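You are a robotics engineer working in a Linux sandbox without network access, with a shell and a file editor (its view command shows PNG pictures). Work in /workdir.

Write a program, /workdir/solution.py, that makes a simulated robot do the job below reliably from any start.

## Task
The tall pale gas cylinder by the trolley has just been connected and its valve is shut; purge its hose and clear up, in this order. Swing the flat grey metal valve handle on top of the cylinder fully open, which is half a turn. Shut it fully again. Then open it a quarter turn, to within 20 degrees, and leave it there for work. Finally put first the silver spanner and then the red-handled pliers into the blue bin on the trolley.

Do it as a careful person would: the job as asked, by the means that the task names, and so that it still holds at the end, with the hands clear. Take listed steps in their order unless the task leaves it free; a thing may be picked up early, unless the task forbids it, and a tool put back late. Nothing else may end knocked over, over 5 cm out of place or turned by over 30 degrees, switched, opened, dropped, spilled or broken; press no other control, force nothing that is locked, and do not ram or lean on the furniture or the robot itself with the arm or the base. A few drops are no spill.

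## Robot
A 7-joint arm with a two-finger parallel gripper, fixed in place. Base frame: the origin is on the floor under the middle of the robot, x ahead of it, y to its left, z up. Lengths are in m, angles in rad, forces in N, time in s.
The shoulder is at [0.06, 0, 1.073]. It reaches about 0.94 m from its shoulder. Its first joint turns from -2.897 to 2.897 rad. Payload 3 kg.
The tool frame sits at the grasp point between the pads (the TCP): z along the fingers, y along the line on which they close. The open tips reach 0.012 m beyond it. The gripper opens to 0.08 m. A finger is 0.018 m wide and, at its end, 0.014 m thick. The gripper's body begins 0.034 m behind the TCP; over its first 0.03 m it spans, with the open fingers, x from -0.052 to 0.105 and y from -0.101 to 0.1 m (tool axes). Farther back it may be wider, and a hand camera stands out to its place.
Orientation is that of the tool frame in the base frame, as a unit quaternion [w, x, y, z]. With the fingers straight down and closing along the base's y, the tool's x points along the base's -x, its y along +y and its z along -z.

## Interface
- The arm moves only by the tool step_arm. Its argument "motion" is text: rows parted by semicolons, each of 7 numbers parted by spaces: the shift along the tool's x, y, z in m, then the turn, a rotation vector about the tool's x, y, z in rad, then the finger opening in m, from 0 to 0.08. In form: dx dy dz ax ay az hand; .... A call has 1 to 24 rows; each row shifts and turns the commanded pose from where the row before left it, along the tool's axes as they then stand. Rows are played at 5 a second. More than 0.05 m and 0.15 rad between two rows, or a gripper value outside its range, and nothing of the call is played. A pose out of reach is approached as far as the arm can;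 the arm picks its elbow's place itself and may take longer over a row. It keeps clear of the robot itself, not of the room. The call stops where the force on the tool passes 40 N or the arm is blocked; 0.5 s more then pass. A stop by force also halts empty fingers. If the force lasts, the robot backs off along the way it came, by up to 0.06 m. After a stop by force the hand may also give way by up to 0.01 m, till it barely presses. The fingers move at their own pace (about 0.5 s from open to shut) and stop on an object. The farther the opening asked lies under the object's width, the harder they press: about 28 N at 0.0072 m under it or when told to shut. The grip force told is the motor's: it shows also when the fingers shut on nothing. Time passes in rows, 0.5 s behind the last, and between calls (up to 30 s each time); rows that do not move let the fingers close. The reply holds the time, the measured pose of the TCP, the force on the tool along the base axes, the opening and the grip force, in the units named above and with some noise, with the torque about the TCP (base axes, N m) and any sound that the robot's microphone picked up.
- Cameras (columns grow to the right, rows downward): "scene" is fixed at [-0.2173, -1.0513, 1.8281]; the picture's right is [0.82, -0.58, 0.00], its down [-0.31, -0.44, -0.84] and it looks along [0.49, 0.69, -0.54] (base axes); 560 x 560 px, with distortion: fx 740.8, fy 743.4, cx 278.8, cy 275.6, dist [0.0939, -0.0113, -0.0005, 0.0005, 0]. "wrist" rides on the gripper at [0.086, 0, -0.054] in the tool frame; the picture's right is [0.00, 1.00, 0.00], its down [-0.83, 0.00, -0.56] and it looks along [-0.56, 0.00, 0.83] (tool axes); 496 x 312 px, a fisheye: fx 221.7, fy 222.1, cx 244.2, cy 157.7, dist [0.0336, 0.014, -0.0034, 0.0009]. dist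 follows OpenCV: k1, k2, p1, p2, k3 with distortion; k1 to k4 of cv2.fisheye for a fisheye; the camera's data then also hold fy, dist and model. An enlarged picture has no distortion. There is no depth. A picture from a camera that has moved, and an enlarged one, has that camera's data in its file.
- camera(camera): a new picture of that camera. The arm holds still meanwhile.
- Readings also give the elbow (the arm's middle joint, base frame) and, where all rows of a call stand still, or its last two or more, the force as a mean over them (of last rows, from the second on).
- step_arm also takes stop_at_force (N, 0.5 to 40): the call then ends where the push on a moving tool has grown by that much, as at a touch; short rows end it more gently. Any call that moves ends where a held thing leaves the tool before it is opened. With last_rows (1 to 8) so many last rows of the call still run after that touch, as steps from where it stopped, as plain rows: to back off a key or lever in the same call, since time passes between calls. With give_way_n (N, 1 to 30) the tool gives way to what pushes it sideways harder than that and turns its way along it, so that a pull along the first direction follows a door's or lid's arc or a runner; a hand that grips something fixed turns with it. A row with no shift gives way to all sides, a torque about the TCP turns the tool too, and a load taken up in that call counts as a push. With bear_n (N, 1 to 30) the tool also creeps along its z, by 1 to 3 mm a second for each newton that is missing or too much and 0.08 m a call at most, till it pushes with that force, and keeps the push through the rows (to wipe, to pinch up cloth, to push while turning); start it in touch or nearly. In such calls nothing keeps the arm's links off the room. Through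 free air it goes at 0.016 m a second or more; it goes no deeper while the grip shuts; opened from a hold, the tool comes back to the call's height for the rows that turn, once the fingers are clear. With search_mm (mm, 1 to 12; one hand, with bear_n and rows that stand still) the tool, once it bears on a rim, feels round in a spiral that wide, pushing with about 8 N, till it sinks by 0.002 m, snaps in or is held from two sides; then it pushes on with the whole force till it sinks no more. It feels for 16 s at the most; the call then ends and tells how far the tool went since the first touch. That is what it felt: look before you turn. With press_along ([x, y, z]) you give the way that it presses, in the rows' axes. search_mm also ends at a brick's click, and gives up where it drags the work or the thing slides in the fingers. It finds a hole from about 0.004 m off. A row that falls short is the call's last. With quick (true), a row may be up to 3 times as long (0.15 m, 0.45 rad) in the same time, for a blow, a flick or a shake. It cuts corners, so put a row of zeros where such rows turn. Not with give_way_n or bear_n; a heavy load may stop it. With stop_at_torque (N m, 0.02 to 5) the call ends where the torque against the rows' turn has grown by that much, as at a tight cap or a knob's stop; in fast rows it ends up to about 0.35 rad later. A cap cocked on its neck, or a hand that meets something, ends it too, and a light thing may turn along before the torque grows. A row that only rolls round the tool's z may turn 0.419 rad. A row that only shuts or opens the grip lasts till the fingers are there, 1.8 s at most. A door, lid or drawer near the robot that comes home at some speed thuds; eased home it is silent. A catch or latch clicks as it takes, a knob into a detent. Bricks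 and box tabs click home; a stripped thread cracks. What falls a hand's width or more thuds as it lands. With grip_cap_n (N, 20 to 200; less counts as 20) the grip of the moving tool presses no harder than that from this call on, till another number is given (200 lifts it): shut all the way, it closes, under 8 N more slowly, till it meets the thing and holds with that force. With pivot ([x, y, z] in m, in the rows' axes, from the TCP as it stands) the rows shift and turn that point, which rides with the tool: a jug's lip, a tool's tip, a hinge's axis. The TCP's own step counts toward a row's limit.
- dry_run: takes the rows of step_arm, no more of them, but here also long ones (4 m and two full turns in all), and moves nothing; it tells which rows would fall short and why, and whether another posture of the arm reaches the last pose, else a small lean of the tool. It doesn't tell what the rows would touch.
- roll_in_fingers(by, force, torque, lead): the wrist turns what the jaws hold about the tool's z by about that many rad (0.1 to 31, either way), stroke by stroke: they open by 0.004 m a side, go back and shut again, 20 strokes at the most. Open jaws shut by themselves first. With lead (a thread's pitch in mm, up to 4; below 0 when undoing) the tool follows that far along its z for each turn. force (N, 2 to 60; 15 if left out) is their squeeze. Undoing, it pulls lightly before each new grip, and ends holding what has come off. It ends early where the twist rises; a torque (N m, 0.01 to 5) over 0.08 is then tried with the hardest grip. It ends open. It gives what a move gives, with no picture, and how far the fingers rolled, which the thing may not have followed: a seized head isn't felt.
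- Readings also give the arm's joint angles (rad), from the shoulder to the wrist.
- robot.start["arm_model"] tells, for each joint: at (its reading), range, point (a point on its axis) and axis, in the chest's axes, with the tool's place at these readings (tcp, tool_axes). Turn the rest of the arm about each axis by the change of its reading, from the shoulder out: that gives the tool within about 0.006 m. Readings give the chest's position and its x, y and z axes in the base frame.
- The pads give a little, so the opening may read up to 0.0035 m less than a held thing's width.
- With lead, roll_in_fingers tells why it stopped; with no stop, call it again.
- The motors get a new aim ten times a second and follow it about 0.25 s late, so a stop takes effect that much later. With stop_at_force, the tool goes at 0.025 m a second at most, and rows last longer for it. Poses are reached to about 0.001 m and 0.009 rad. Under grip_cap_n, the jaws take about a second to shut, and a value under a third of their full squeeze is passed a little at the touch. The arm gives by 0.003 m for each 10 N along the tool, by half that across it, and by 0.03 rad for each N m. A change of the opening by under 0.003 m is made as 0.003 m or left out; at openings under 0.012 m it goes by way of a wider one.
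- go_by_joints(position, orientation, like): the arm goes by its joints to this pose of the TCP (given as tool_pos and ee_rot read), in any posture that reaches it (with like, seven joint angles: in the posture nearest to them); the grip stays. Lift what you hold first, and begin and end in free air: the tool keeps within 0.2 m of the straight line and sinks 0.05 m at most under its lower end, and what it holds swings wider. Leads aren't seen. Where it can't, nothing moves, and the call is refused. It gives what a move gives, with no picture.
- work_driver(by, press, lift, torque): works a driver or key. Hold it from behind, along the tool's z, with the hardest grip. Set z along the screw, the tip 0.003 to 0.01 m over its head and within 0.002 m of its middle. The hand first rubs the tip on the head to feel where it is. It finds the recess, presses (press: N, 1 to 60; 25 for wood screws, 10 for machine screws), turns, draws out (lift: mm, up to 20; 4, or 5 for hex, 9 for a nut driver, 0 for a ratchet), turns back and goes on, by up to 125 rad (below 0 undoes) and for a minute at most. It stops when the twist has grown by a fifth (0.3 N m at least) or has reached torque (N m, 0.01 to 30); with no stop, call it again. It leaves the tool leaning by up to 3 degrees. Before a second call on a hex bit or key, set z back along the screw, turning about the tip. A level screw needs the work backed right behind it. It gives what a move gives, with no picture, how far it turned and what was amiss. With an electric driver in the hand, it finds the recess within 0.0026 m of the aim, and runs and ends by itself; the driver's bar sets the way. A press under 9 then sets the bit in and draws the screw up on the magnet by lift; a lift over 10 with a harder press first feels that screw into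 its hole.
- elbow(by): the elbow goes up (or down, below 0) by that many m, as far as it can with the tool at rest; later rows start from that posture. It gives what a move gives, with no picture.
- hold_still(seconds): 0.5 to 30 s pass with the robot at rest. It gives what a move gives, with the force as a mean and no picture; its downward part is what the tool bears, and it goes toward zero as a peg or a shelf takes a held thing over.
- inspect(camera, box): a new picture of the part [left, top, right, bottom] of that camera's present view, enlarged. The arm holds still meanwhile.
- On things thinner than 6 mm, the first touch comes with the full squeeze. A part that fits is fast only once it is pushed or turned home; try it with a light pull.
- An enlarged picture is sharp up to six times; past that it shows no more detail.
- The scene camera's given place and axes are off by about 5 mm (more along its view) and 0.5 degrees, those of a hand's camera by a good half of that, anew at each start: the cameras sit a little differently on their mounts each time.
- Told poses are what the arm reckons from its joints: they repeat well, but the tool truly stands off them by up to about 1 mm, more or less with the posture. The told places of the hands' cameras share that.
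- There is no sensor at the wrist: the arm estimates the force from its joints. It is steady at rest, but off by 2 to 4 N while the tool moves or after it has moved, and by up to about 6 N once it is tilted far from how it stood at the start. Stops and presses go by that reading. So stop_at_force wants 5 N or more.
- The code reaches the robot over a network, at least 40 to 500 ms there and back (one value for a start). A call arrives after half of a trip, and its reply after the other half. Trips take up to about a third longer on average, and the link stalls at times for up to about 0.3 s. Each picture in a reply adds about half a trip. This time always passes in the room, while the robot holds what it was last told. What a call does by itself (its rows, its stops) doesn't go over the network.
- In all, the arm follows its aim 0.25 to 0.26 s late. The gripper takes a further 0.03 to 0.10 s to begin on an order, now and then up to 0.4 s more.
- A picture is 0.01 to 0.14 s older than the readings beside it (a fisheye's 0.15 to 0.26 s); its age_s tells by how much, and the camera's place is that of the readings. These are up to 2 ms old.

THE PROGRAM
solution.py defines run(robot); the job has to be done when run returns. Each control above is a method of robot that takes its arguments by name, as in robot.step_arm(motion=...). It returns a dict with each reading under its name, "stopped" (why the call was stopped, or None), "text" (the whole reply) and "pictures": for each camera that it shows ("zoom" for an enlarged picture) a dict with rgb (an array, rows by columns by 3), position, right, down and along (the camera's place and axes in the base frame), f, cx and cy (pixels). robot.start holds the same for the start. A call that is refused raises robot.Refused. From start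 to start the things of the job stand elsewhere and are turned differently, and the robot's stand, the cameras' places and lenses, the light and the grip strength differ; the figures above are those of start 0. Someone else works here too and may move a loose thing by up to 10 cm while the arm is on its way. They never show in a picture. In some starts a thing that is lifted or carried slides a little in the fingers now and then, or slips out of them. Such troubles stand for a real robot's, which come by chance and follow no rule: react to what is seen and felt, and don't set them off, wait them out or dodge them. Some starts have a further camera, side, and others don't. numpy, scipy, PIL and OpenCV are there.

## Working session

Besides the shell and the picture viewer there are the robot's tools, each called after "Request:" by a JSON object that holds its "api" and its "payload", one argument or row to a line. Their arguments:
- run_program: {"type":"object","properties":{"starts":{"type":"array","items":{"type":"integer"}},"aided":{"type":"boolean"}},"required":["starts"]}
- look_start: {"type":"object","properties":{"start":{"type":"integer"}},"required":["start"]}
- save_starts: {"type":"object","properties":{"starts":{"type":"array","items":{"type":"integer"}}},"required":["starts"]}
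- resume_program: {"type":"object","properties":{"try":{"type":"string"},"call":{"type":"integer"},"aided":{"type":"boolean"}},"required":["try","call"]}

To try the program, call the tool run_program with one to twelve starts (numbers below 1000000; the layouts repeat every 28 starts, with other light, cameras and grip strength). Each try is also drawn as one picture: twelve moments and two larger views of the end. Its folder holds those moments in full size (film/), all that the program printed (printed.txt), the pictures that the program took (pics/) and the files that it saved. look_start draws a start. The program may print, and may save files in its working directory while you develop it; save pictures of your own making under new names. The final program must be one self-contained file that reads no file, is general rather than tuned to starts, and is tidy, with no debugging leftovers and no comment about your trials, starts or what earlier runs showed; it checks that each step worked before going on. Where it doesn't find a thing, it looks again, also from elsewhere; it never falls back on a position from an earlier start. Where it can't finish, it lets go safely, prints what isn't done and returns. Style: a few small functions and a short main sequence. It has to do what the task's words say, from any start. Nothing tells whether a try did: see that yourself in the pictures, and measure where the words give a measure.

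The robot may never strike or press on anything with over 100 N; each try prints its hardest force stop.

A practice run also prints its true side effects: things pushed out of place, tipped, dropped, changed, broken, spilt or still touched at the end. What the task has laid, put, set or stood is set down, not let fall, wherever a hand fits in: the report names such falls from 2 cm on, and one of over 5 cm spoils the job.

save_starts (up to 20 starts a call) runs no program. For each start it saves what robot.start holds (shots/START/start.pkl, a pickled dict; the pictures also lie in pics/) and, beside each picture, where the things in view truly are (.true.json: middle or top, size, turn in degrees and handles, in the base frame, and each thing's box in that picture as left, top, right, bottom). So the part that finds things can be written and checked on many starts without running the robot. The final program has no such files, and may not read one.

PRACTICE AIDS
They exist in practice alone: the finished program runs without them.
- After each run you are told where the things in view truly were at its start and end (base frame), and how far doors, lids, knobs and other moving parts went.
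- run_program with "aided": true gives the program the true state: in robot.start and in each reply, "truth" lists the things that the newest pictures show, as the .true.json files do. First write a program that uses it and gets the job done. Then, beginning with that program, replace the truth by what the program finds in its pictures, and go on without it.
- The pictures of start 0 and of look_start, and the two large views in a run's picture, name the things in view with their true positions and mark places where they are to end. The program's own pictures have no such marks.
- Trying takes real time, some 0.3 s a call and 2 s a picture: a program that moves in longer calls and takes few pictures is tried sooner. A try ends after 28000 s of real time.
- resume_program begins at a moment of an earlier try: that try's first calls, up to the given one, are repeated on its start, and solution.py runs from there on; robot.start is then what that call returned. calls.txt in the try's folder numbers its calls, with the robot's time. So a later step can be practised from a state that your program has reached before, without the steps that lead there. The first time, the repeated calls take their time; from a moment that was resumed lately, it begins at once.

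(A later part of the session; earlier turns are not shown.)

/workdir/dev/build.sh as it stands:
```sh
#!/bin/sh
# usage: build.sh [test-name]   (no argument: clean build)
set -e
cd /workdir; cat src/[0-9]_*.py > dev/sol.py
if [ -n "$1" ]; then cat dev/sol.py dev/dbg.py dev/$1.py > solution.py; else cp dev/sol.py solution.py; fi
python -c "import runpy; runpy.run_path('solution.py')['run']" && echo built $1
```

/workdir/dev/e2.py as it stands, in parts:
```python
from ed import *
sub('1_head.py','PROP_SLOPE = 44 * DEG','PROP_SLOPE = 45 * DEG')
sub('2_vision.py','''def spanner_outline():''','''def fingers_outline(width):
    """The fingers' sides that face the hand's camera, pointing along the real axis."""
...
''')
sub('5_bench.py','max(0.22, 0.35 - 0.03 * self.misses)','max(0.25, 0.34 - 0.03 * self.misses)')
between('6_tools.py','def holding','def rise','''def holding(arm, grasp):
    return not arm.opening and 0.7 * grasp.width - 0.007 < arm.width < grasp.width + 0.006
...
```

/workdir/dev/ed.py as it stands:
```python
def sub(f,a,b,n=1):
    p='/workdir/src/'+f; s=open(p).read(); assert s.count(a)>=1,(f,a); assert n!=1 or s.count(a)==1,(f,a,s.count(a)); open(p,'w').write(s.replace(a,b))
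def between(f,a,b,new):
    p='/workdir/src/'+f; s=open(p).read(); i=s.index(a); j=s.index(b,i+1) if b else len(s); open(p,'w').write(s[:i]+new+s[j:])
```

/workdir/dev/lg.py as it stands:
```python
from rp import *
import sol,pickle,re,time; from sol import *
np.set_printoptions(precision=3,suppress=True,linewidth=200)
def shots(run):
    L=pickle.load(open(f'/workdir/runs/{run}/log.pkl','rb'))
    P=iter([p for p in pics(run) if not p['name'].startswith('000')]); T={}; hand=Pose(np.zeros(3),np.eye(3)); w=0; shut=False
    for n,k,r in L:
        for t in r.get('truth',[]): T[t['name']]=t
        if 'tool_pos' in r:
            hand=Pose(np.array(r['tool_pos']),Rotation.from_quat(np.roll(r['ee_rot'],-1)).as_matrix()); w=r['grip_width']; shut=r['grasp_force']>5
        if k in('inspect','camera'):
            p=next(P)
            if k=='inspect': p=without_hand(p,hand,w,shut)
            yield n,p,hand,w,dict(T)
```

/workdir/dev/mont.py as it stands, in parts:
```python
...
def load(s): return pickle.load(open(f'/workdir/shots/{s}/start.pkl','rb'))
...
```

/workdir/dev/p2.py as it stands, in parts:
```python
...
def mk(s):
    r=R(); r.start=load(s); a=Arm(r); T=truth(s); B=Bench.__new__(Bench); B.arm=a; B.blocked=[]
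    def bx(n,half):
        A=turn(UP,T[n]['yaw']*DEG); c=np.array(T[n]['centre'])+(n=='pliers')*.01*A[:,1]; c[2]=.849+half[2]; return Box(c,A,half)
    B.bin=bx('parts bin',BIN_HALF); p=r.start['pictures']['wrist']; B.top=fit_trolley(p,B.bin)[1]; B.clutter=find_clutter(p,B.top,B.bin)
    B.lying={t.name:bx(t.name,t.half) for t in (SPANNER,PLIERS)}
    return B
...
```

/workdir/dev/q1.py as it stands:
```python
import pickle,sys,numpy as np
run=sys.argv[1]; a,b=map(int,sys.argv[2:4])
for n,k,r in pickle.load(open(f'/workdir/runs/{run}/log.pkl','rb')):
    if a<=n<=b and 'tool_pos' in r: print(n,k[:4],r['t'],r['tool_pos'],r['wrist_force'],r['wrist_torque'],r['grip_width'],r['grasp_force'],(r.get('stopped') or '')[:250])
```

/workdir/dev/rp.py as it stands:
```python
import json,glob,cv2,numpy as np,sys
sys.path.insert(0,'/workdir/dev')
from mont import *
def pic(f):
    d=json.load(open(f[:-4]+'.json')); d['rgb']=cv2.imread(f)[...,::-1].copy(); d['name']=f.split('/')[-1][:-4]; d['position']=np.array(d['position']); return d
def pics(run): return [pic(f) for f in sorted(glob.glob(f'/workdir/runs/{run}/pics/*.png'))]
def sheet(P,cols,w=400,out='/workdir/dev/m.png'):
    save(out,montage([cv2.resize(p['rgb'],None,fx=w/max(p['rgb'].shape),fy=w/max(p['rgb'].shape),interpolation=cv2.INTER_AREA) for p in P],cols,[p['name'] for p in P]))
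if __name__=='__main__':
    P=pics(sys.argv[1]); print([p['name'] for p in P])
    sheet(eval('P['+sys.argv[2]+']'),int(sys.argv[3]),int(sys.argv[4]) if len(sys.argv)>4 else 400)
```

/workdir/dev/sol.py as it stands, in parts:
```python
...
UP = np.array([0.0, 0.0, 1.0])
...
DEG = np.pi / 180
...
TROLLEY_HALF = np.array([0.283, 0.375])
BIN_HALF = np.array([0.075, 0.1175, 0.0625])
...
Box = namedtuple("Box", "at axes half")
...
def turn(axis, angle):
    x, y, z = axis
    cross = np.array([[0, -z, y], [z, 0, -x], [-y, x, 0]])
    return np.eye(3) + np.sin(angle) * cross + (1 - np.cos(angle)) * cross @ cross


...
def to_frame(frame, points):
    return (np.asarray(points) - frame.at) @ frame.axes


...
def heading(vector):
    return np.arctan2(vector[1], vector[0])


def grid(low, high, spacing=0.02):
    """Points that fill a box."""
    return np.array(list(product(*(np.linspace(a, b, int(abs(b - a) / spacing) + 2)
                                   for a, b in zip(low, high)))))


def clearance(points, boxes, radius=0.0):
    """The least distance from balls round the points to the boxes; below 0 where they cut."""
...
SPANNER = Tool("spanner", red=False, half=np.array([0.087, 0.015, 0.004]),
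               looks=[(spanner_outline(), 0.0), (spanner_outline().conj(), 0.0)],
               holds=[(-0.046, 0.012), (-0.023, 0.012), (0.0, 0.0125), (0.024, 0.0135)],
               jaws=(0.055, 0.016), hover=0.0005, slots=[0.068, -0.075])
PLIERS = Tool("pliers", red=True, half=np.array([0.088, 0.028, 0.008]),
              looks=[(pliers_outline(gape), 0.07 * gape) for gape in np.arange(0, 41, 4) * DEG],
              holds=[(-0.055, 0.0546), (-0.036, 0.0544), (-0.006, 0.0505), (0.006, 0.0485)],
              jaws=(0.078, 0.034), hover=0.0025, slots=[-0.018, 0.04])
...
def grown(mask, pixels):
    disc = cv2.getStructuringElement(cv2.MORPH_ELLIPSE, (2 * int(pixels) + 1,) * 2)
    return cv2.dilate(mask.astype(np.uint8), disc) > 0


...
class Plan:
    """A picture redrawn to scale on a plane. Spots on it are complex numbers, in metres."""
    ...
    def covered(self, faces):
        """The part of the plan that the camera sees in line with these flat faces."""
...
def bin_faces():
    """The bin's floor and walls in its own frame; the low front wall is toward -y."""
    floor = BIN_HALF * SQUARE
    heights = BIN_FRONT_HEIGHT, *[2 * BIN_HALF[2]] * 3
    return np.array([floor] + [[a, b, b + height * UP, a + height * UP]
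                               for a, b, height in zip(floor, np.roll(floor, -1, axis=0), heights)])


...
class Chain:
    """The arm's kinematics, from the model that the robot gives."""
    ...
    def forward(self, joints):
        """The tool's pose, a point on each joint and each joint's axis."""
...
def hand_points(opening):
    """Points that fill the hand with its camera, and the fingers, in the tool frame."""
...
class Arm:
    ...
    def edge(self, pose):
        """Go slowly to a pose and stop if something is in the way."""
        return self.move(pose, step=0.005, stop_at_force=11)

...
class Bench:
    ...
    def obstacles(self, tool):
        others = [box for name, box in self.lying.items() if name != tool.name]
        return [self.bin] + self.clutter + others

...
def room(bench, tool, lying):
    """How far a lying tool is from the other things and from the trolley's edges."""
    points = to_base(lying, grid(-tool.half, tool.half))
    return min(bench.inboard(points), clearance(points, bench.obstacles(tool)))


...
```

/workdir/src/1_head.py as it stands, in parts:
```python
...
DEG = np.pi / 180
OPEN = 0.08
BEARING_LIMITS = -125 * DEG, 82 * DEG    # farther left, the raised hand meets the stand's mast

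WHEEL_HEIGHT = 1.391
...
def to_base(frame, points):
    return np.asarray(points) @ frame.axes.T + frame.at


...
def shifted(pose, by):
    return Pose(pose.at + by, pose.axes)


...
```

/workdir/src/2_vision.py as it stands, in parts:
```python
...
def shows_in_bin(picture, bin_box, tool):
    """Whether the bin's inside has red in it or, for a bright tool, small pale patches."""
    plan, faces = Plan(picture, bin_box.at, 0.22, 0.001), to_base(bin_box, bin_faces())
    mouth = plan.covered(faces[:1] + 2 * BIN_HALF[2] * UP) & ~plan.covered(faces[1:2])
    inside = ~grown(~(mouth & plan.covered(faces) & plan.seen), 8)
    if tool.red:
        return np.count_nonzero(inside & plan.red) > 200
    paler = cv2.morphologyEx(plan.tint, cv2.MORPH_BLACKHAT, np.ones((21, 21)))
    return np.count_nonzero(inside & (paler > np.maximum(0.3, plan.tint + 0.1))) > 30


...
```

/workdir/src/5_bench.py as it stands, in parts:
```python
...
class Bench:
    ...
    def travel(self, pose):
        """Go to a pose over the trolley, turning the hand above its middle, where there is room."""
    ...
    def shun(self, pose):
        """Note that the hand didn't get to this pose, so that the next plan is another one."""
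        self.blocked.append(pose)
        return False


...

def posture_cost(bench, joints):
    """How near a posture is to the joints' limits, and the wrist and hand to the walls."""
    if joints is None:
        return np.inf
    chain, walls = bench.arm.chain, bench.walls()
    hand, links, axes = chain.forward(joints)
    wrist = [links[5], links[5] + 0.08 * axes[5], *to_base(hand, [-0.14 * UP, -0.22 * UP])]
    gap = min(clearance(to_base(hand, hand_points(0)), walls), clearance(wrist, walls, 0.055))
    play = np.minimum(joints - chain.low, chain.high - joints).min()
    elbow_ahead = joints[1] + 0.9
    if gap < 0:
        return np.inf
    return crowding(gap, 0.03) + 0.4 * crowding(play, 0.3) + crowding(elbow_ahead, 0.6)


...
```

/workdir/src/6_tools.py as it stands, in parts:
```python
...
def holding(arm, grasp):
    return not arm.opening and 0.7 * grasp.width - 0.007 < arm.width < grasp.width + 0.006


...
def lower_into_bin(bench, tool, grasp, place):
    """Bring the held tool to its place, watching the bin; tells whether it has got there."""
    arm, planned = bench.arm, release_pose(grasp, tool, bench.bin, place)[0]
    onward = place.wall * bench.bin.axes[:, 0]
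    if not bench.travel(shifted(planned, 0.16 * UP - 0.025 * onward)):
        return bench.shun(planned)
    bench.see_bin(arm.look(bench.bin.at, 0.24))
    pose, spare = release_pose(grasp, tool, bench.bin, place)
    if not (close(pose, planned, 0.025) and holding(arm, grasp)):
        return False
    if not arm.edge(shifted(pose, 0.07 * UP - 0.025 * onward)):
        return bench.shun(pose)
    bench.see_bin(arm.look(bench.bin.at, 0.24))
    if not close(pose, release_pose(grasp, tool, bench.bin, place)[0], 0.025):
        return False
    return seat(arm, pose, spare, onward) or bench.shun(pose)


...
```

```bash
cd /workdir/dev; python q1.py 038_start57 160 168; python q1.py 038_start78 78 87;  python q1.py 038_start83 18 22; python q1.py 038_start83 295 297; sed -n 165,169p ../runs/038_start57/calls.txt | cut -c1-80; ls ../runs/038_start57/film; python - <<'E'
import pickle
for n,k,r in pickle.load(open('/workdir/runs/038_start57/log.pkl','rb')):
    if n==167: print(r['joint angles'],r['elbow'])
    for t in r.get('truth',[]):
        if 'trolley' in t['name']: T=t
print(T)
E
```

```text
160 step 282.6 [0.5471, -0.363, 0.9945] [0.0, -0.8, -2.4] [-0.18, -0.25, 0.01] 0.0338 0.1 
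161 hold 283.9 [0.5472, -0.3629, 0.9948] [0.0, -0.8, -2.5] [-0.2, -0.25, 0.01] 0.0338 0.1 
163 step 289.3 [0.5472, -0.3608, 0.9142] [0.6, -1.8, -2.9] [0.1, 0.04, 0.03] 0.0338 0.1 
164 hold 290.5 [0.5472, -0.3608, 0.9145] [0.7, -1.8, -2.9] [0.11, 0.03, 0.04] 0.0338 0.0 
166 step 293.3 [0.5483, -0.3606, 0.8993] [1.5, -1.7, -4.7] [0.28, -0.09, -0.07] 0.0338 0.0 
167 step 298.6 [0.5514, -0.3621, 0.8741] [2.2, -0.3, -2.4] [-0.11, -0.02, -0.26] 0.0338 0.0 stopped in row 24: the arm was blocked (forearm on something outside); the commanded pose is now the measured one
168 step 301.5 [0.552, -0.3622, 1.0375] [2.1, -2.0, -2.9] [-0.06, -0.08, -0.01] 0.0338 0.1 
78 hold 136.8 [0.1, -0.8431, 1.3924] [0.3, -0.3, -0.6] [-0.19, -0.01, 0.21] 0.08 0.0 
80 step 139.7 [0.0991, -0.8435, 1.3932] [-0.1, 0.3, 0.0] [0.09, -0.02, 0.08] 0.08 0.0 stopped in row 7: the force on the tool passed its limit at 40 N (the readings are from after the stop); the commanded pose is now the measured one
81 step 141.8 [0.099, -0.8435, 1.3934] [-0.1, 0.0, -0.1] [-0.02, -0.08, -0.05] 0.0694 33.8 
82 step 144.4 [0.1, -0.8431, 1.3938] [-3.7, -2.4, 2.9] [0.04, -0.02, 0.4] 0.0694 33.5 
83 step 146.6 [0.1, -0.8431, 1.3937] [-1.1, 1.1, 0.0] [-0.09, -0.04, 0.2] 0.08 0.2 
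84 hold 147.9 [0.1, -0.8431, 1.3938] [-1.1, 1.1, 0.0] [-0.09, -0.04, 0.19] 0.08 0.0 
86 step 150.3 [0.1012, -0.8427, 1.3915] [-0.2, -0.1, -0.1] [-0.07, 0.01, 0.22] 0.08 0.1 stopped in row 5: the force on the tool passed its limit at 40 N (the readings are from after the stop); the commanded pose is now the measured one
87 step 152.3 [0.0995, -0.8426, 1.3916] [-3.3, 3.3, -0.5] [-0.12, 0.02, -0.02] 0.0706 33.5 
18 step 24.1 [0.0997, -0.8403, 1.3937] [-1.0, 3.0, 0.6] [-0.1, 0.38, 0.14] 0.08 0.1 
19 step 24.9 [0.0998, -0.8423, 1.3936] [-0.9, 1.7, 0.1] [0.03, 0.25, 0.01] 0.08 0.0 
20 step 26.3 [0.1013, -0.8433, 1.3916] [0.2, 1.6, -0.4] [-0.06, 0.37, -0.06] 0.08 0.0 stopped in row 4: the force on the tool passed its limit at 40 N (the readings are from after the stop); the commanded pose is now the measured one
21 step 28.1 [0.1011, -0.8433, 1.3916] [0.4, 0.8, 0.2] [0.19, 0.4, 0.02] 0.071 31.9 
22 step 30.4 [0.1009, -0.8431, 1.3918] [2.7, 3.4, -2.0] [-0.11, 0.57, -0.33] 0.071 32.1 
295 step 552.9 [0.4575, -0.2697, 0.8642] [0.6, 0.2, -0.3] [-0.1, 0.28, 0.08] 0.0768 0.0 
296 step 553.9 [0.4574, -0.2697, 0.8629] [-0.2, 0.1, -1.5] [0.03, 0.31, 0.1] 0.0768 0.0 stopped in row 2: the force on the tool passed its limit at 40 N (the readings are from after the stop); the commanded pose is now the measured one
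297 step 554.7 [0.4571, -0.2697, 0.8654] [-0.6, -0.1, -1.4] [0.09, 0.22, 0.03] 0.0768 0.0 
165 290.6 s inspect
166 293.3 s step_arm
167 298.6 s step_arm
168 301.5 s step_arm
169 304.9 s go_by_joints
00_0s.png
01_27s.png
02_53s.png
03_75s.png
04_98s.png
05_124s.png
06_167s.png
07_208s.png
08_268s.png
09_339s.png
10_423s.png
11_502s.png
[-0.394, 0.405, -0.246, 2.22, -0.234, 0.202, 0.653] [0.2351, -0.0951, 1.332]
{'name': 'braked steel trolley', 'centre': [0.627, -0.12, 0.424], 'size': [0.58, 0.762, 0.849], 'yaw': -180.0, 'tilt': 0, 'foot_top_z': [0.0, 0.849]}
```

View /workdir/runs/038_start57/film.png

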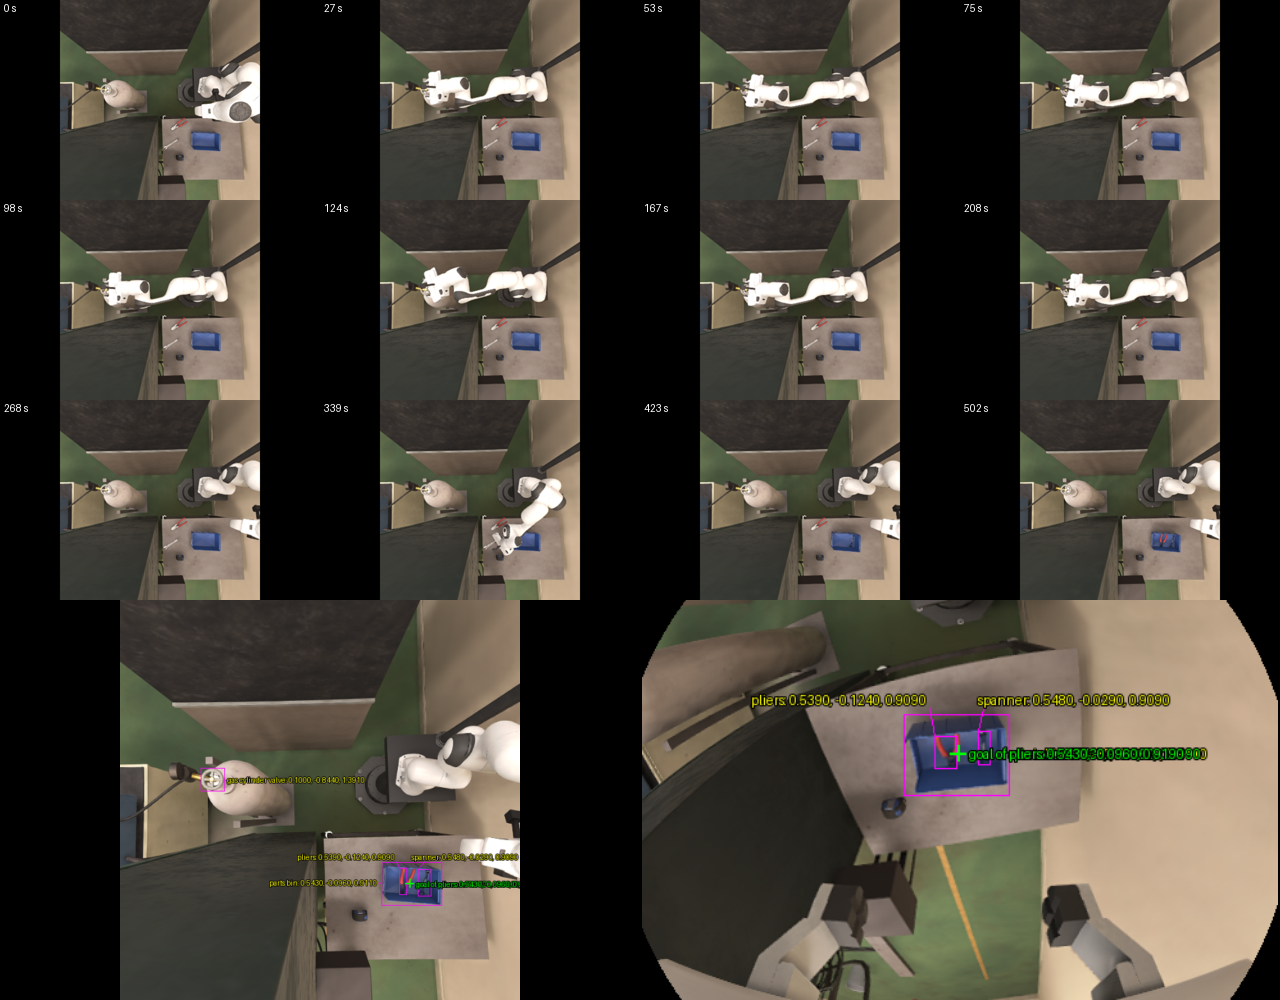

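```bash
cd /workdir/dev; cat > w3.py <<'E'
from mont import load
from lg import *
out=[]
for d in sorted(glob.glob('/workdir/runs/038*')+glob.glob('/workdir/runs/026*')+glob.glob('/workdir/runs/029*')):
    ch=Chain(load(int(d.split('start')[1])%28)); b=None; best=(9,)
    for n,k,r in pickle.load(open(d+'/log.pkl','rb')):
        for t in r.get('truth',[]):
            if t['name']=='parts bin': b=Box(np.array(t['centre']),turn(UP,t['yaw']*DEG),BIN_HALF)
        if b is not None and 'joint angles' in r:
            h,l,a=ch.forward(np.array(r['joint angles']))
            g=[clearance([l[5]+s*a[5]],[b]) for s in (0,.08,-.04)]
            if min(g[:2])<best[0]: best=(min(g[:2]),n,np.round(g,3),np.round(np.linalg.norm(h.at-r['tool_pos']),3),np.round(to_frame(b,l[5]),3))
    out.append((best,d[-11:]))
for b,d in sorted(out,key=lambda x:x[0][0])[:8]: print(d,b[1:])
E
python w3.py
```

```text
038_start57 (167, array([0.095, 0.053, 0.13 ]), np.float64(0.0), array([-0.09 , -0.181,  0.132]))
026_start68 (251, array([0.128, 0.057, 0.167]), np.float64(0.001), array([-0.178,  0.05 ,  0.139]))
029_start75 (185, array([0.099, 0.064, 0.124]), np.float64(0.001), array([-0.085,  0.146,  0.157]))
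038_start83 (186, array([0.103, 0.08 , 0.117]), np.float64(0.001), array([0.121, 0.002, 0.155]))
026_start70 (177, array([0.126, 0.082, 0.159]), np.float64(0.002), array([0.157, 0.023, 0.158]))
038_start74 (231, array([0.088, 0.117, 0.081]), np.float64(0.001), array([-0.117,  0.115,  0.139]))
026_start61 (242, array([0.091, 0.144, 0.084]), np.float64(0.001), array([-0.114, -0.149,  0.139]))
038_start79 (265, array([0.096, 0.094, 0.11 ]), np.float64(0.001), array([-0.076,  0.133,  0.157]))
```

```bash
cd /workdir/dev; cat > e3.py <<'E'
from ed import *
between('5_bench.py','def posture_cost','    play = np.minimum','''def posture_cost(bench, joints):
    """How near a posture is to the joints' limits, and the arm to the walls and the bin."""
    if joints is None:
        return np.inf
    chain, walls = bench.arm.chain, bench.walls()
    hand, links, axes = chain.forward(joints)
    gap = min(clearance(to_base(hand, hand_points(0)), walls),
              clearance(to_base(hand, [-0.14 * UP, -0.22 * UP]), walls, WRIST_RADIUS),
              clearance([links[5], links[5] + 0.08 * axes[5]], walls + [bench.bin], WRIST_RADIUS))
''')
sub('1_head.py','OPEN = 0.08\n','OPEN = 0.08\nWRIST_RADIUS = 0.055\n')
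sub('6_tools.py','''    if not bench.travel(shifted(planned, 0.16 * UP - 0.025 * onward)):
        return bench.shun(planned)
''','''    if not bench.travel(shifted(planned, 0.16 * UP - 0.025 * onward)):
        return holding(arm, grasp) and bench.shun(planned)
''')
sub('6_tools.py','''    if not arm.edge(shifted(pose, 0.07 * UP - 0.025 * onward)):
        return bench.shun(pose)
''','''    if not arm.edge(shifted(pose, 0.07 * UP - 0.025 * onward)):
        return holding(arm, grasp) and bench.shun(pose)
''')
E
python e3.py; ./build.sh t4; (python p2.py 0 > p2_0.txt &  python p2.py 5 > p2_5.txt; wait); grep -c . p2_0.txt p2_5.txt; grep -vE "END 0\.[0-5]" p2_0.txt p2_5.txt | cut -c1-260; cat p2.py
```

```text
built t4
p2_0.txt:56
p2_5.txt:56
p2_5.txt:2 sp SLIDE inf/inf/12.51 (0.055 -90 -25) gap -0.018 room [-2 -3 -5 -6 -7] > END 7.93 (-0.046 180 -12) gap -0.026 8s
p2_5.txt:3 pl SLIDE inf/4.10/0.01 (-0.006 90 0) gap 0.012 room [15 10  5  4  4] > SLIDE 5.62/1.94/0.01 (-0.006 -90 0) gap 0.010 room [ 4  4  5 10 15] > SLIDE inf/4.10/0.01 (-0.006 90 0) gap 0.012 room [15 10  5  4  4] > SLIDE 5.62/1.94/0.01 (-0.006 -90 0) gap 
p2_5.txt:7 pl END 0.97 (-0.055 0 32) gap 0.006 1s
p2_5.txt:11 pl END inf (-0.055 180 -12) gap 0.010 2s
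p2_5.txt:13 sp END inf (-0.046 180 -12) gap 0.031 2s
p2_5.txt:13 pl END inf (-0.055 180 -12) gap 0.082 2s
p2_5.txt:17 pl END inf (-0.055 180 -12) gap 0.051 2s
p2_5.txt:19 pl END inf (-0.055 180 -12) gap 0.133 1s
p2_5.txt:20 sp END 1.10 (-0.046 0 32) gap 0.004 1s
p2_5.txt:21 pl END inf (-0.055 180 -12) gap 0.195 1s
p2_5.txt:24 sp END 0.84 (-0.046 0 32) gap 0.019 1s
p2_5.txt:25 pl SLIDE inf/inf/0.04 (-0.036 90 0) gap 0.015 room [-25   2  17  12   8] > SLIDE inf/inf/0.04 (0.006 90 0) gap 0.009 room [ 8 10 13 15 18] > SLIDE inf/inf/0.01 (-0.006 90 0) gap 0.012 room [18 15 13 10  8] > SLIDE inf/inf/0.04 (0.006 90 0) gap 0.00
from rp import *
from cam import room as room_
import sol,time; from sol import *
np.set_printoptions(precision=2,suppress=True,linewidth=200)
class R: pass
def gs(g): return '(%.3f %.0f %.0f)' % (g.hand.at[0], heading(g.hand.axes[:, 0]) / DEG, np.arcsin(g.hand.axes[2, 0]) / DEG)
def mk(s):
    r=R(); r.start=load(s); a=Arm(r); T=truth(s); B=Bench.__new__(Bench); B.arm=a; B.blocked=[]
    def bx(n,half):
        A=turn(UP,T[n]['yaw']*DEG); c=np.array(T[n]['centre'])+(n=='pliers')*.01*A[:,1]; c[2]=.849+half[2]; return Box(c,A,half)
    B.bin=bx('parts bin',BIN_HALF); p=r.start['pictures']['wrist']; B.top=fit_trolley(p,B.bin)[1]; B.clutter=find_clutter(p,B.top,B.bin)
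    B.lying={t.name:bx(t.name,t.half) for t in (SPANNER,PLIERS)}
    return B
def gap(B,t,g,ly): return clearance(to_base(compose(ly,g.hand),hand_points(g.opening)),B.obstacles(t))
def simulate(B,t):
    out=[]
    for i in range(6):
        ly=B.lying[t.name]; c,g=best_end_grasp(B,t,ly)
        if c<.6: out.append('END %.2f %s'%(c,gs(g))); break
        c2,g2=best_free_grasp(B,t,ly); c3,g3=best_press(B,t,ly)
        if c3+1.1<min(c,c2+.6):
            sh=best_slide(B,t,g3,ly).at-ly.at; B.lying[t.name]=ly._replace(at=ly.at+sh)
            out.append('SLIDE %.2f/%.2f/%.2f %s gap %.3f room %s'%(c,c2,c3,gs(g3),gap(B,t,g3,ly),np.array([1000*room(B,t,ly._replace(at=ly.at+f*sh)) for f in (0,.25,.5,.75,1)]).astype(int)))
        elif c2+.6<c:
            B.lying[t.name]=best_free_spot(B,t,g2); out.append('LAY %.2f/%.2f %s gap %.3f'%(c,c2,gs(g2),gap(B,t,g2,ly)))
        else: out.append('END %.2f %s gap %.3f'%(c,gs(g),gap(B,t,g,ly))); break
    return out
if __name__=='__main__':
  rng=np.random.default_rng(int(sys.argv[1]))
  for s in range(28):
    B=mk(s)
    for t in (SPANNER,PLIERS):
        if int(sys.argv[1]):
            while 1:
                b=Box(to_base(B.top,[*(rng.uniform(-1,1,2)*(TROLLEY_HALF-.02)),.1+t.half[2]]),turn(UP,rng.uniform(0,6.3)),t.half)
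                P=to_base(b,grid(-t.half,t.half,.005))
                if clearance(P,B.obstacles(t)+B.walls())>0.001 and room(B,t,b)<.04: break
            B.lying[t.name]=b
        t0=time.time(); print(s,t.name[:2],' > '.join(simulate(B,t)),'%.0fs'%(time.time()-t0),flush=True)
        del B.lying[t.name]
```

```bash
cd /workdir/dev; cat > p3.py <<'E'
from p2 import *
rng=np.random.default_rng(5)
for s in range(28):
    B=mk(s)
    for t in (SPANNER,PLIERS):
        while 1:
            b=Box(to_base(B.top,[*(rng.uniform(-1,1,2)*(TROLLEY_HALF-.02)),.1+t.half[2]]),turn(UP,rng.uniform(0,6.3)),t.half)
            P=to_base(b,grid(-t.half,t.half,.005))
            if clearance(P,B.obstacles(t)+B.walls())>0.001 and room(B,t,b)<.04: break
        orig=B.lying[t.name]; B.lying[t.name]=b
        if (s,t.name[:2]) in [(2,'sp'),(3,'pl'),(11,'pl'),(13,'sp'),(13,'pl'),(17,'pl'),(19,'pl'),(21,'pl'),(25,'pl')]:
            print(s,t.name,'base',b.at[:2],'r %.2f'%np.hypot(*(b.at-B.arm.chain.shoulder)[:2]),'top',to_frame(B.top,b.at)[:2],'yaw %.0f'%(heading(b.axes[:,0]@B.top.axes)/DEG),'orig',to_frame(B.top,orig.at)[:2],'bin',to_frame(B.top,B.bin.at)[:2],'sh',to_frame(B.top,B.arm.chain.shoulder)[:2])
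        del B.lying[t.name]
E
python p3.py
```

```text
2 spanner base [0.31 0.8 ] r 0.84 top [0.21 0.26] yaw -38 orig [ 0.01 -0.13] bin [0.06 0.12] sh [-0.53 -0.13]
3 pliers base [0.31 0.72] r 0.76 top [ 0.17 -0.24] yaw 56 orig [-0.22  0.03] bin [ 0.15 -0.02] sh [-0.54  0.  ]
11 pliers base [0.89 0.4 ] r 0.92 top [ 0.22 -0.28] yaw -97 orig [-0.17  0.01] bin [0.04 0.09] sh [-0.65  0.02]
13 spanner base [0.86 0.4 ] r 0.89 top [ 0.22 -0.26] yaw 90 orig [-0.02 -0.28] bin [ 0.   -0.02] sh [-0.63  0.01]
13 pliers base [0.88 0.41] r 0.91 top [ 0.24 -0.27] yaw 103 orig [-0.25 -0.26] bin [ 0.   -0.02] sh [-0.63  0.01]
17 pliers base [0.87 0.4 ] r 0.90 top [ 0.24 -0.26] yaw -122 orig [-0.23 -0.16] bin [0.03 0.08] sh [-0.62  0.02]
19 pliers base [0.78 0.55] r 0.91 top [ 0.25 -0.09] yaw 161 orig [-0.17 -0.18] bin [0.04 0.11] sh [-0.65  0.02]
21 pliers base [0.52 0.82] r 0.94 top [0.26 0.28] yaw -117 orig [-0.22 -0.21] bin [0.07 0.02] sh [-0.64  0.03]
25 pliers base [0.4  0.74] r 0.81 top [ 0.22 -0.29] yaw 21 orig [-0.18 -0.1 ] bin [-0.11  0.12] sh [-0.52  0.05]
```

```bash
cd /workdir/dev; cat > b5.py <<'E'
from lg import *
from multiprocessing import Pool
def job(d):
    run=d.split('/')[-1]; txt=open(d+'/log.txt').read(); out=[]
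    want={int(m) for m in re.findall(r'shows_in_bin ! #(\d+)',txt)}
    bins={int(m[0]):Box(np.array(m[2].split(),float),turn(UP,float(m[3])*DEG),BIN_HALF) for m in re.findall(r'fit_bin #(\d+) ([\d.]+) \[([^\]]*)\] y(\S+)',txt)}
    first={};moved=[]
    for n,p,hand,w,T in shots(run):
        for k in ('spanner','pliers','parts bin','tape measure'):
            if k in T:
                c=np.array(T[k]['centre'])
                if k in first and np.linalg.norm(c-first[k][0])>.015 and (k in('parts bin','tape measure') or not any(first[k][1]<int(m)+12 and int(m)<n+25 for m in re.findall(r'(?:pick_up|slide_free|squeeze_shut|lay_down|lower_into_bin) ! #(\d+)',txt))): moved.append((k,first[k][1],n,round(np.linalg.norm(c-first[k][0]),3)))
                first[k]=(c,n)
        if n in want:
            b=bins[n]; inb=lambda k:(np.abs(to_frame(b,T[k]['centre']))[:2]<BIN_HALF[:2]).all()
            plan, faces = Plan(p, b.at, 0.22, 0.001), to_base(b, bin_faces())
            mouth = plan.covered(faces[:1] + 2 * BIN_HALF[2] * UP) & ~plan.covered(faces[1:2])
            inside = ~grown(~(mouth & plan.covered(faces) & plan.seen), 8)
            paler = cv2.morphologyEx(plan.tint, cv2.MORPH_BLACKHAT, np.ones((21, 21)))
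            out.append((run,n,inb('spanner'),inb('pliers'),int(np.count_nonzero(inside & (paler > np.maximum(0.3, plan.tint + 0.1)))),int(np.count_nonzero(inside & plan.red))))
    if moved: print(run,moved)
    return out
R=sum(Pool(2).map(job,sorted(sum((glob.glob('/workdir/runs/%s*'%a) for a in sys.argv[1:]),[]))),[])
print('sp absent',sorted(r[4] for r in R if not r[2])[-8:]); print('sp present',sorted((r[4],r[0],r[1]) for r in R if r[2] and not r[3])[:8])
print('pl absent',sorted(r[5] for r in R if not r[3])[-8:]); print('pl present',sorted(r[5] for r in R if r[3])[:8])
E
python b5.py 026 029 038
```

```text
sp absent [0, 0, 0, 0, 0, 0, 0, 0]
sp present [(69, '026_start69', 271), (87, '026_start69', 310), (90, '038_start81', 187), (117, '026_start58', 300), (152, '029_start76', 195), (173, '038_start79', 290), (173, '038_start79', 330), (181, '026_start62', 232)]
pl absent [0, 0, 0, 0, 0, 0, 0, 0]
pl present [1232, 1466, 1585, 1743, 1743, 1865, 2045, 2053]
```

```bash
cd /workdir/dev; cat > s2.py <<'E'
import glob,pickle,numpy as np,sys
for d in sorted(sum((glob.glob('/workdir/runs/%s*'%a) for a in sys.argv[1:]),[])):
    try: L=pickle.load(open(d+'/log.pkl','rb'))
    except: continue
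    last={};out=[]
    for n,k,r in L:
        if 'tool_pos' in r and (r['tool_pos'][2]<.885 or r['tool_pos'][2]<1.3 and r['grasp_force']>5): last.pop('spanner',0);last.pop('pliers',0)
        for t in r.get('truth',[]):
            c=np.array(t['centre']);a=t['name']
            if a in last and np.linalg.norm(c-last[a][0])>.012: out.append((a,last[a][1],n,round(float(np.linalg.norm(c-last[a][0])),3)))
            last[a]=(c,n)
    if out: print(d[14:],out)
E
python s2.py 01 02 03
```

```text
013_start18 [('spanner', 87, 88, 0.062)]
013_start2 [('spanner', 17, 18, 0.056), ('spanner', 90, 91, 0.013)]
013_start5 [('pliers', 110, 111, 0.016)]
013_start8 [('spanner', 72, 73, 0.015), ('pliers', 112, 113, 0.015)]
014_start0 [('spanner', 20, 21, 0.099)]
014_start18 [('pliers', 99, 100, 0.012)]
014_start7 [('pliers', 109, 110, 0.012)]
017_start3 [('spanner', 193, 194, 0.096), ('spanner', 252, 253, 0.014)]
025_start18 [('pliers', 113, 114, 0.012)]
025_start21 [('spanner', 82, 83, 0.012), ('pliers', 130, 131, 0.062), ('pliers', 173, 174, 0.013)]
025_start24 [('pliers', 139, 140, 0.014)]
025_start8 [('pliers', 108, 109, 0.012)]
026_start10 [('spanner', 181, 182, 0.012), ('pliers', 200, 201, 0.029), ('pliers', 201, 202, 0.047)]
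026_start56 [('spanner', 179, 180, 0.014)]
026_start58 [('spanner', 205, 206, 0.073), ('pliers', 336, 337, 0.039)]
026_start62 [('pliers', 312, 313, 0.012)]
026_start63 [('pliers', 298, 299, 0.028)]
026_start68 [('pliers', 316, 317, 0.013)]
026_start69 [('spanner', 264, 265, 0.012)]
026_start70 [('pliers', 265, 266, 0.033)]
029_start72 [('pliers', 272, 273, 0.051)]
029_start73 [('spanner', 357, 358, 0.117), ('spanner', 358, 359, 0.13)]
031_start73 [('pliers', 316, 317, 0.198)]
038_start73 [('spanner', 208, 209, 0.017)]
038_start77 [('spanner', 268, 269, 0.013)]
038_start79 [('spanner', 283, 284, 0.021), ('pliers', 434, 435, 0.013)]
038_start81 [('pliers', 224, 225, 0.015)]
038_start82 [('spanner', 177, 178, 0.081), ('pliers', 374, 375, 0.018)]
```

```bash
cd /workdir/dev; grep -E "#(17[0-9]|18[0-9]|19[0-9])" ../runs/038_start82/log.txt | cut -c1-160; python q1.py 038_start82 174 188 | cut -c1-150; grep -E "#(20[0-9])" ../runs/026_start58/log.txt | cut -c1-160; grep -E "#(27[0-9])" ../runs/029_start72/log.txt | cut -c1-160
```

```text
fit_tool #174 spanner 0.67 [0.649 0.192 0.853] y154 h0.015 true [0.65, 0.192, 0.853] y155.0 t1 [0.847, 0.858]
fit_tool #177 spanner 0.51 [0.651 0.192 0.853] y154 h0.015 true [0.65, 0.192, 0.853] y155.0 t1 [0.847, 0.858]
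pick_up ! #188 spanner (0.000 0 0) False w0.0000
inhand #189 w0.0000 z0.862 tilt 1 rel [-0.025  0.077  0.009] foot [0.847, 0.858]
fit_bin #194 0.94 [0.533 0.417 0.911] y-121 true [0.532, 0.421, 0.911] y-121.0 t0 [0.849, 0.974]
fit_bin #196 0.95 [0.532 0.418 0.911] y-121 true [0.532, 0.421, 0.911] y-121.0 t0 [0.849, 0.974]
shows_in_bin ! #196 False
fit_tool #196 spanner 0.57 [0.707 0.246 0.853] y151 h0.015 true [0.706, 0.25, 0.853] y153.0 t1 [0.847, 0.858]
fit_tool #198 spanner 0.52 [0.707 0.247 0.853] y152 h0.015 true [0.706, 0.25, 0.853] y153.0 t1 [0.847, 0.858]
fit_tool #198 pliers 0.66 [0.528 0.174 0.857] y134 h0.028 true [0.534, 0.182, 0.857] y135.0 t1 [0.847, 0.866]
175 step 290.0 [0.6493, 0.1926, 0.9129] [-0.4, -0.3, 1.7] [0.13, 0.08, 0.08] 0.0341 0.1 
176 hold 291.1 [0.6492, 0.1927, 0.9127] [-0.5, -0.3, 1.7] [0.13, 0.08, 0.08] 0.0341 0.1 
178 step 294.0 [0.6498, 0.1919, 0.8965] [0.0, 0.2, -0.5] [0.01, 0.08, 0.13] 0.0341 0.1 
179 step 299.4 [0.6492, 0.192, 0.8611] [0.1, -0.5, 1.5] [0.18, 0.02, 0.23] 0.0341 0.1 
180 step 300.4 [0.6493, 0.1921, 0.8611] [-1.8, -1.3, 7.0] [0.24, 0.06, 0.25] 0.0338 0.0 
181 step 301.3 [0.6493, 0.1921, 0.8611] [-1.7, -1.3, 7.0] [0.24, 0.07, 0.26] 0.0338 0.1 
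182 step 302.1 [0.6493, 0.1921, 0.8611] [-1.4, -1.5, 5.3] [0.25, 0.04, 0.25] 0.0338 0.2 
183 step 302.9 [0.6493, 0.1921, 0.8611] [-1.4, -1.5, 5.2] [0.25, 0.05, 0.26] 0.0338 0.1 
184 step 303.8 [0.6493, 0.192, 0.8611] [-0.6, -1.1, 3.4] [0.23, 0.03, 0.26] 0.0341 0.1 
185 step 304.6 [0.6492, 0.192, 0.8611] [0.0, -0.8, 1.6] [0.19, 0.03, 0.24] 0.0341 0.1 
186 step 305.4 [0.6492, 0.1921, 0.8612] [0.1, -0.7, 1.0] [0.17, 0.03, 0.23] 0.0341 0.0 
187 step 306.2 [0.6497, 0.1922, 0.8621] [-0.2, -0.1, -0.4] [0.09, 0.02, 0.1] 0.0341 0.0 
188 step 308.1 [0.6497, 0.1922, 0.8621] [-0.2, 0.0, -0.4] [0.09, 0.03, 0.1] 0.0 16.0 
fit_tool #205 spanner 0.60 [0.07  0.489 0.853] y45 true [0.067, 0.494, 0.853] y45.0 t1 [0.847, 0.858]
fit_tool #208 spanner 0.07 [0.042 0.496 0.853] y-102 true [0.015, 0.545, 0.853] y37.0 t1 [0.847, 0.858]
pick_up ! #208 spanner (-0.052 180 -20) False w0.0343
fit_tool #272 pliers 0.67 [0.53  0.46  0.857] y135 h0.028 true [0.534, 0.466, 0.857] y135.0 t1 [0.847, 0.866]
fit_tool #275 pliers 0.55 [0.517 0.416 0.857] y101 h0.028 true [0.525, 0.416, 0.857] y99.0 t1 [0.847, 0.866]
pick_up ! #275 pliers (-0.053 180 -12) False w0.0763
```

```bash
cd /workdir/dev; python - <<'E'
import glob,pickle,numpy as np
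for d in sorted(glob.glob('/workdir/runs/038*')):
    a=[t['now'] for n,k,r in pickle.load(open(d+'/log.pkl','rb')) for t in r.get('truth',[]) if 'valve' in t['name']]
    i=int(np.argmax(a)); print(d[-7:],max(a),min(a[i:]),a[-1],end='; ')
from ed import *
sub('2_vision.py','plan.tint + 0.1))) > 30','plan.tint + 0.1))) > 15')
E
./build.sh; awk 'length>100{print FILENAME": "FNR": "length}' ../solution.py; python -m pyflakes ../solution.py 2>&1 | head; wc -l ../solution.py; grep -nE "start|trial|run " ../solution.py | head -30
```

```text
start57 180.0 -0.0 88.2; start59 180.0 -0.0 89.9; start65 180.0 -0.0 89.5; start73 180.0 -0.0 90.6; start74 180.0 -0.0 89.5; start77 180.0 -0.0 89.4; start78 180.0 -0.0 90.0; start79 180.0 -0.0 89.0; start80 180.0 -0.0 88.3; start81 180.0 -0.0 89.4; start82 180.0 -0.0 90.0; start83 180.0 0.0 88.8; built
python3.13: No module named pyflakes
1187 ../solution.py
144:def arc(centre, radius, start, end):
145:    normals = np.exp(1j * np.arange(start * DEG, end * DEG, 0.001 / radius))
239:def climb(score, start, steps):
242:    best = minimize(lambda x: -score(*(start + x * steps)), simplex[0], method="Nelder-Mead",
244:    return -best.fun, start + best.x * steps
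449:    def __init__(self, start):
450:        model = start["arm_model"]
451:        chest = Pose(np.array(start["chest position"]), np.array(start["chest axes"]).T)
519:        self.robot, self.chain, self.opening = robot, Chain(robot.start), OPEN
520:        self._read(robot.start)
521:        self.first_pose, self.first_picture = self.pose, robot.start["pictures"]["wrist"]
```

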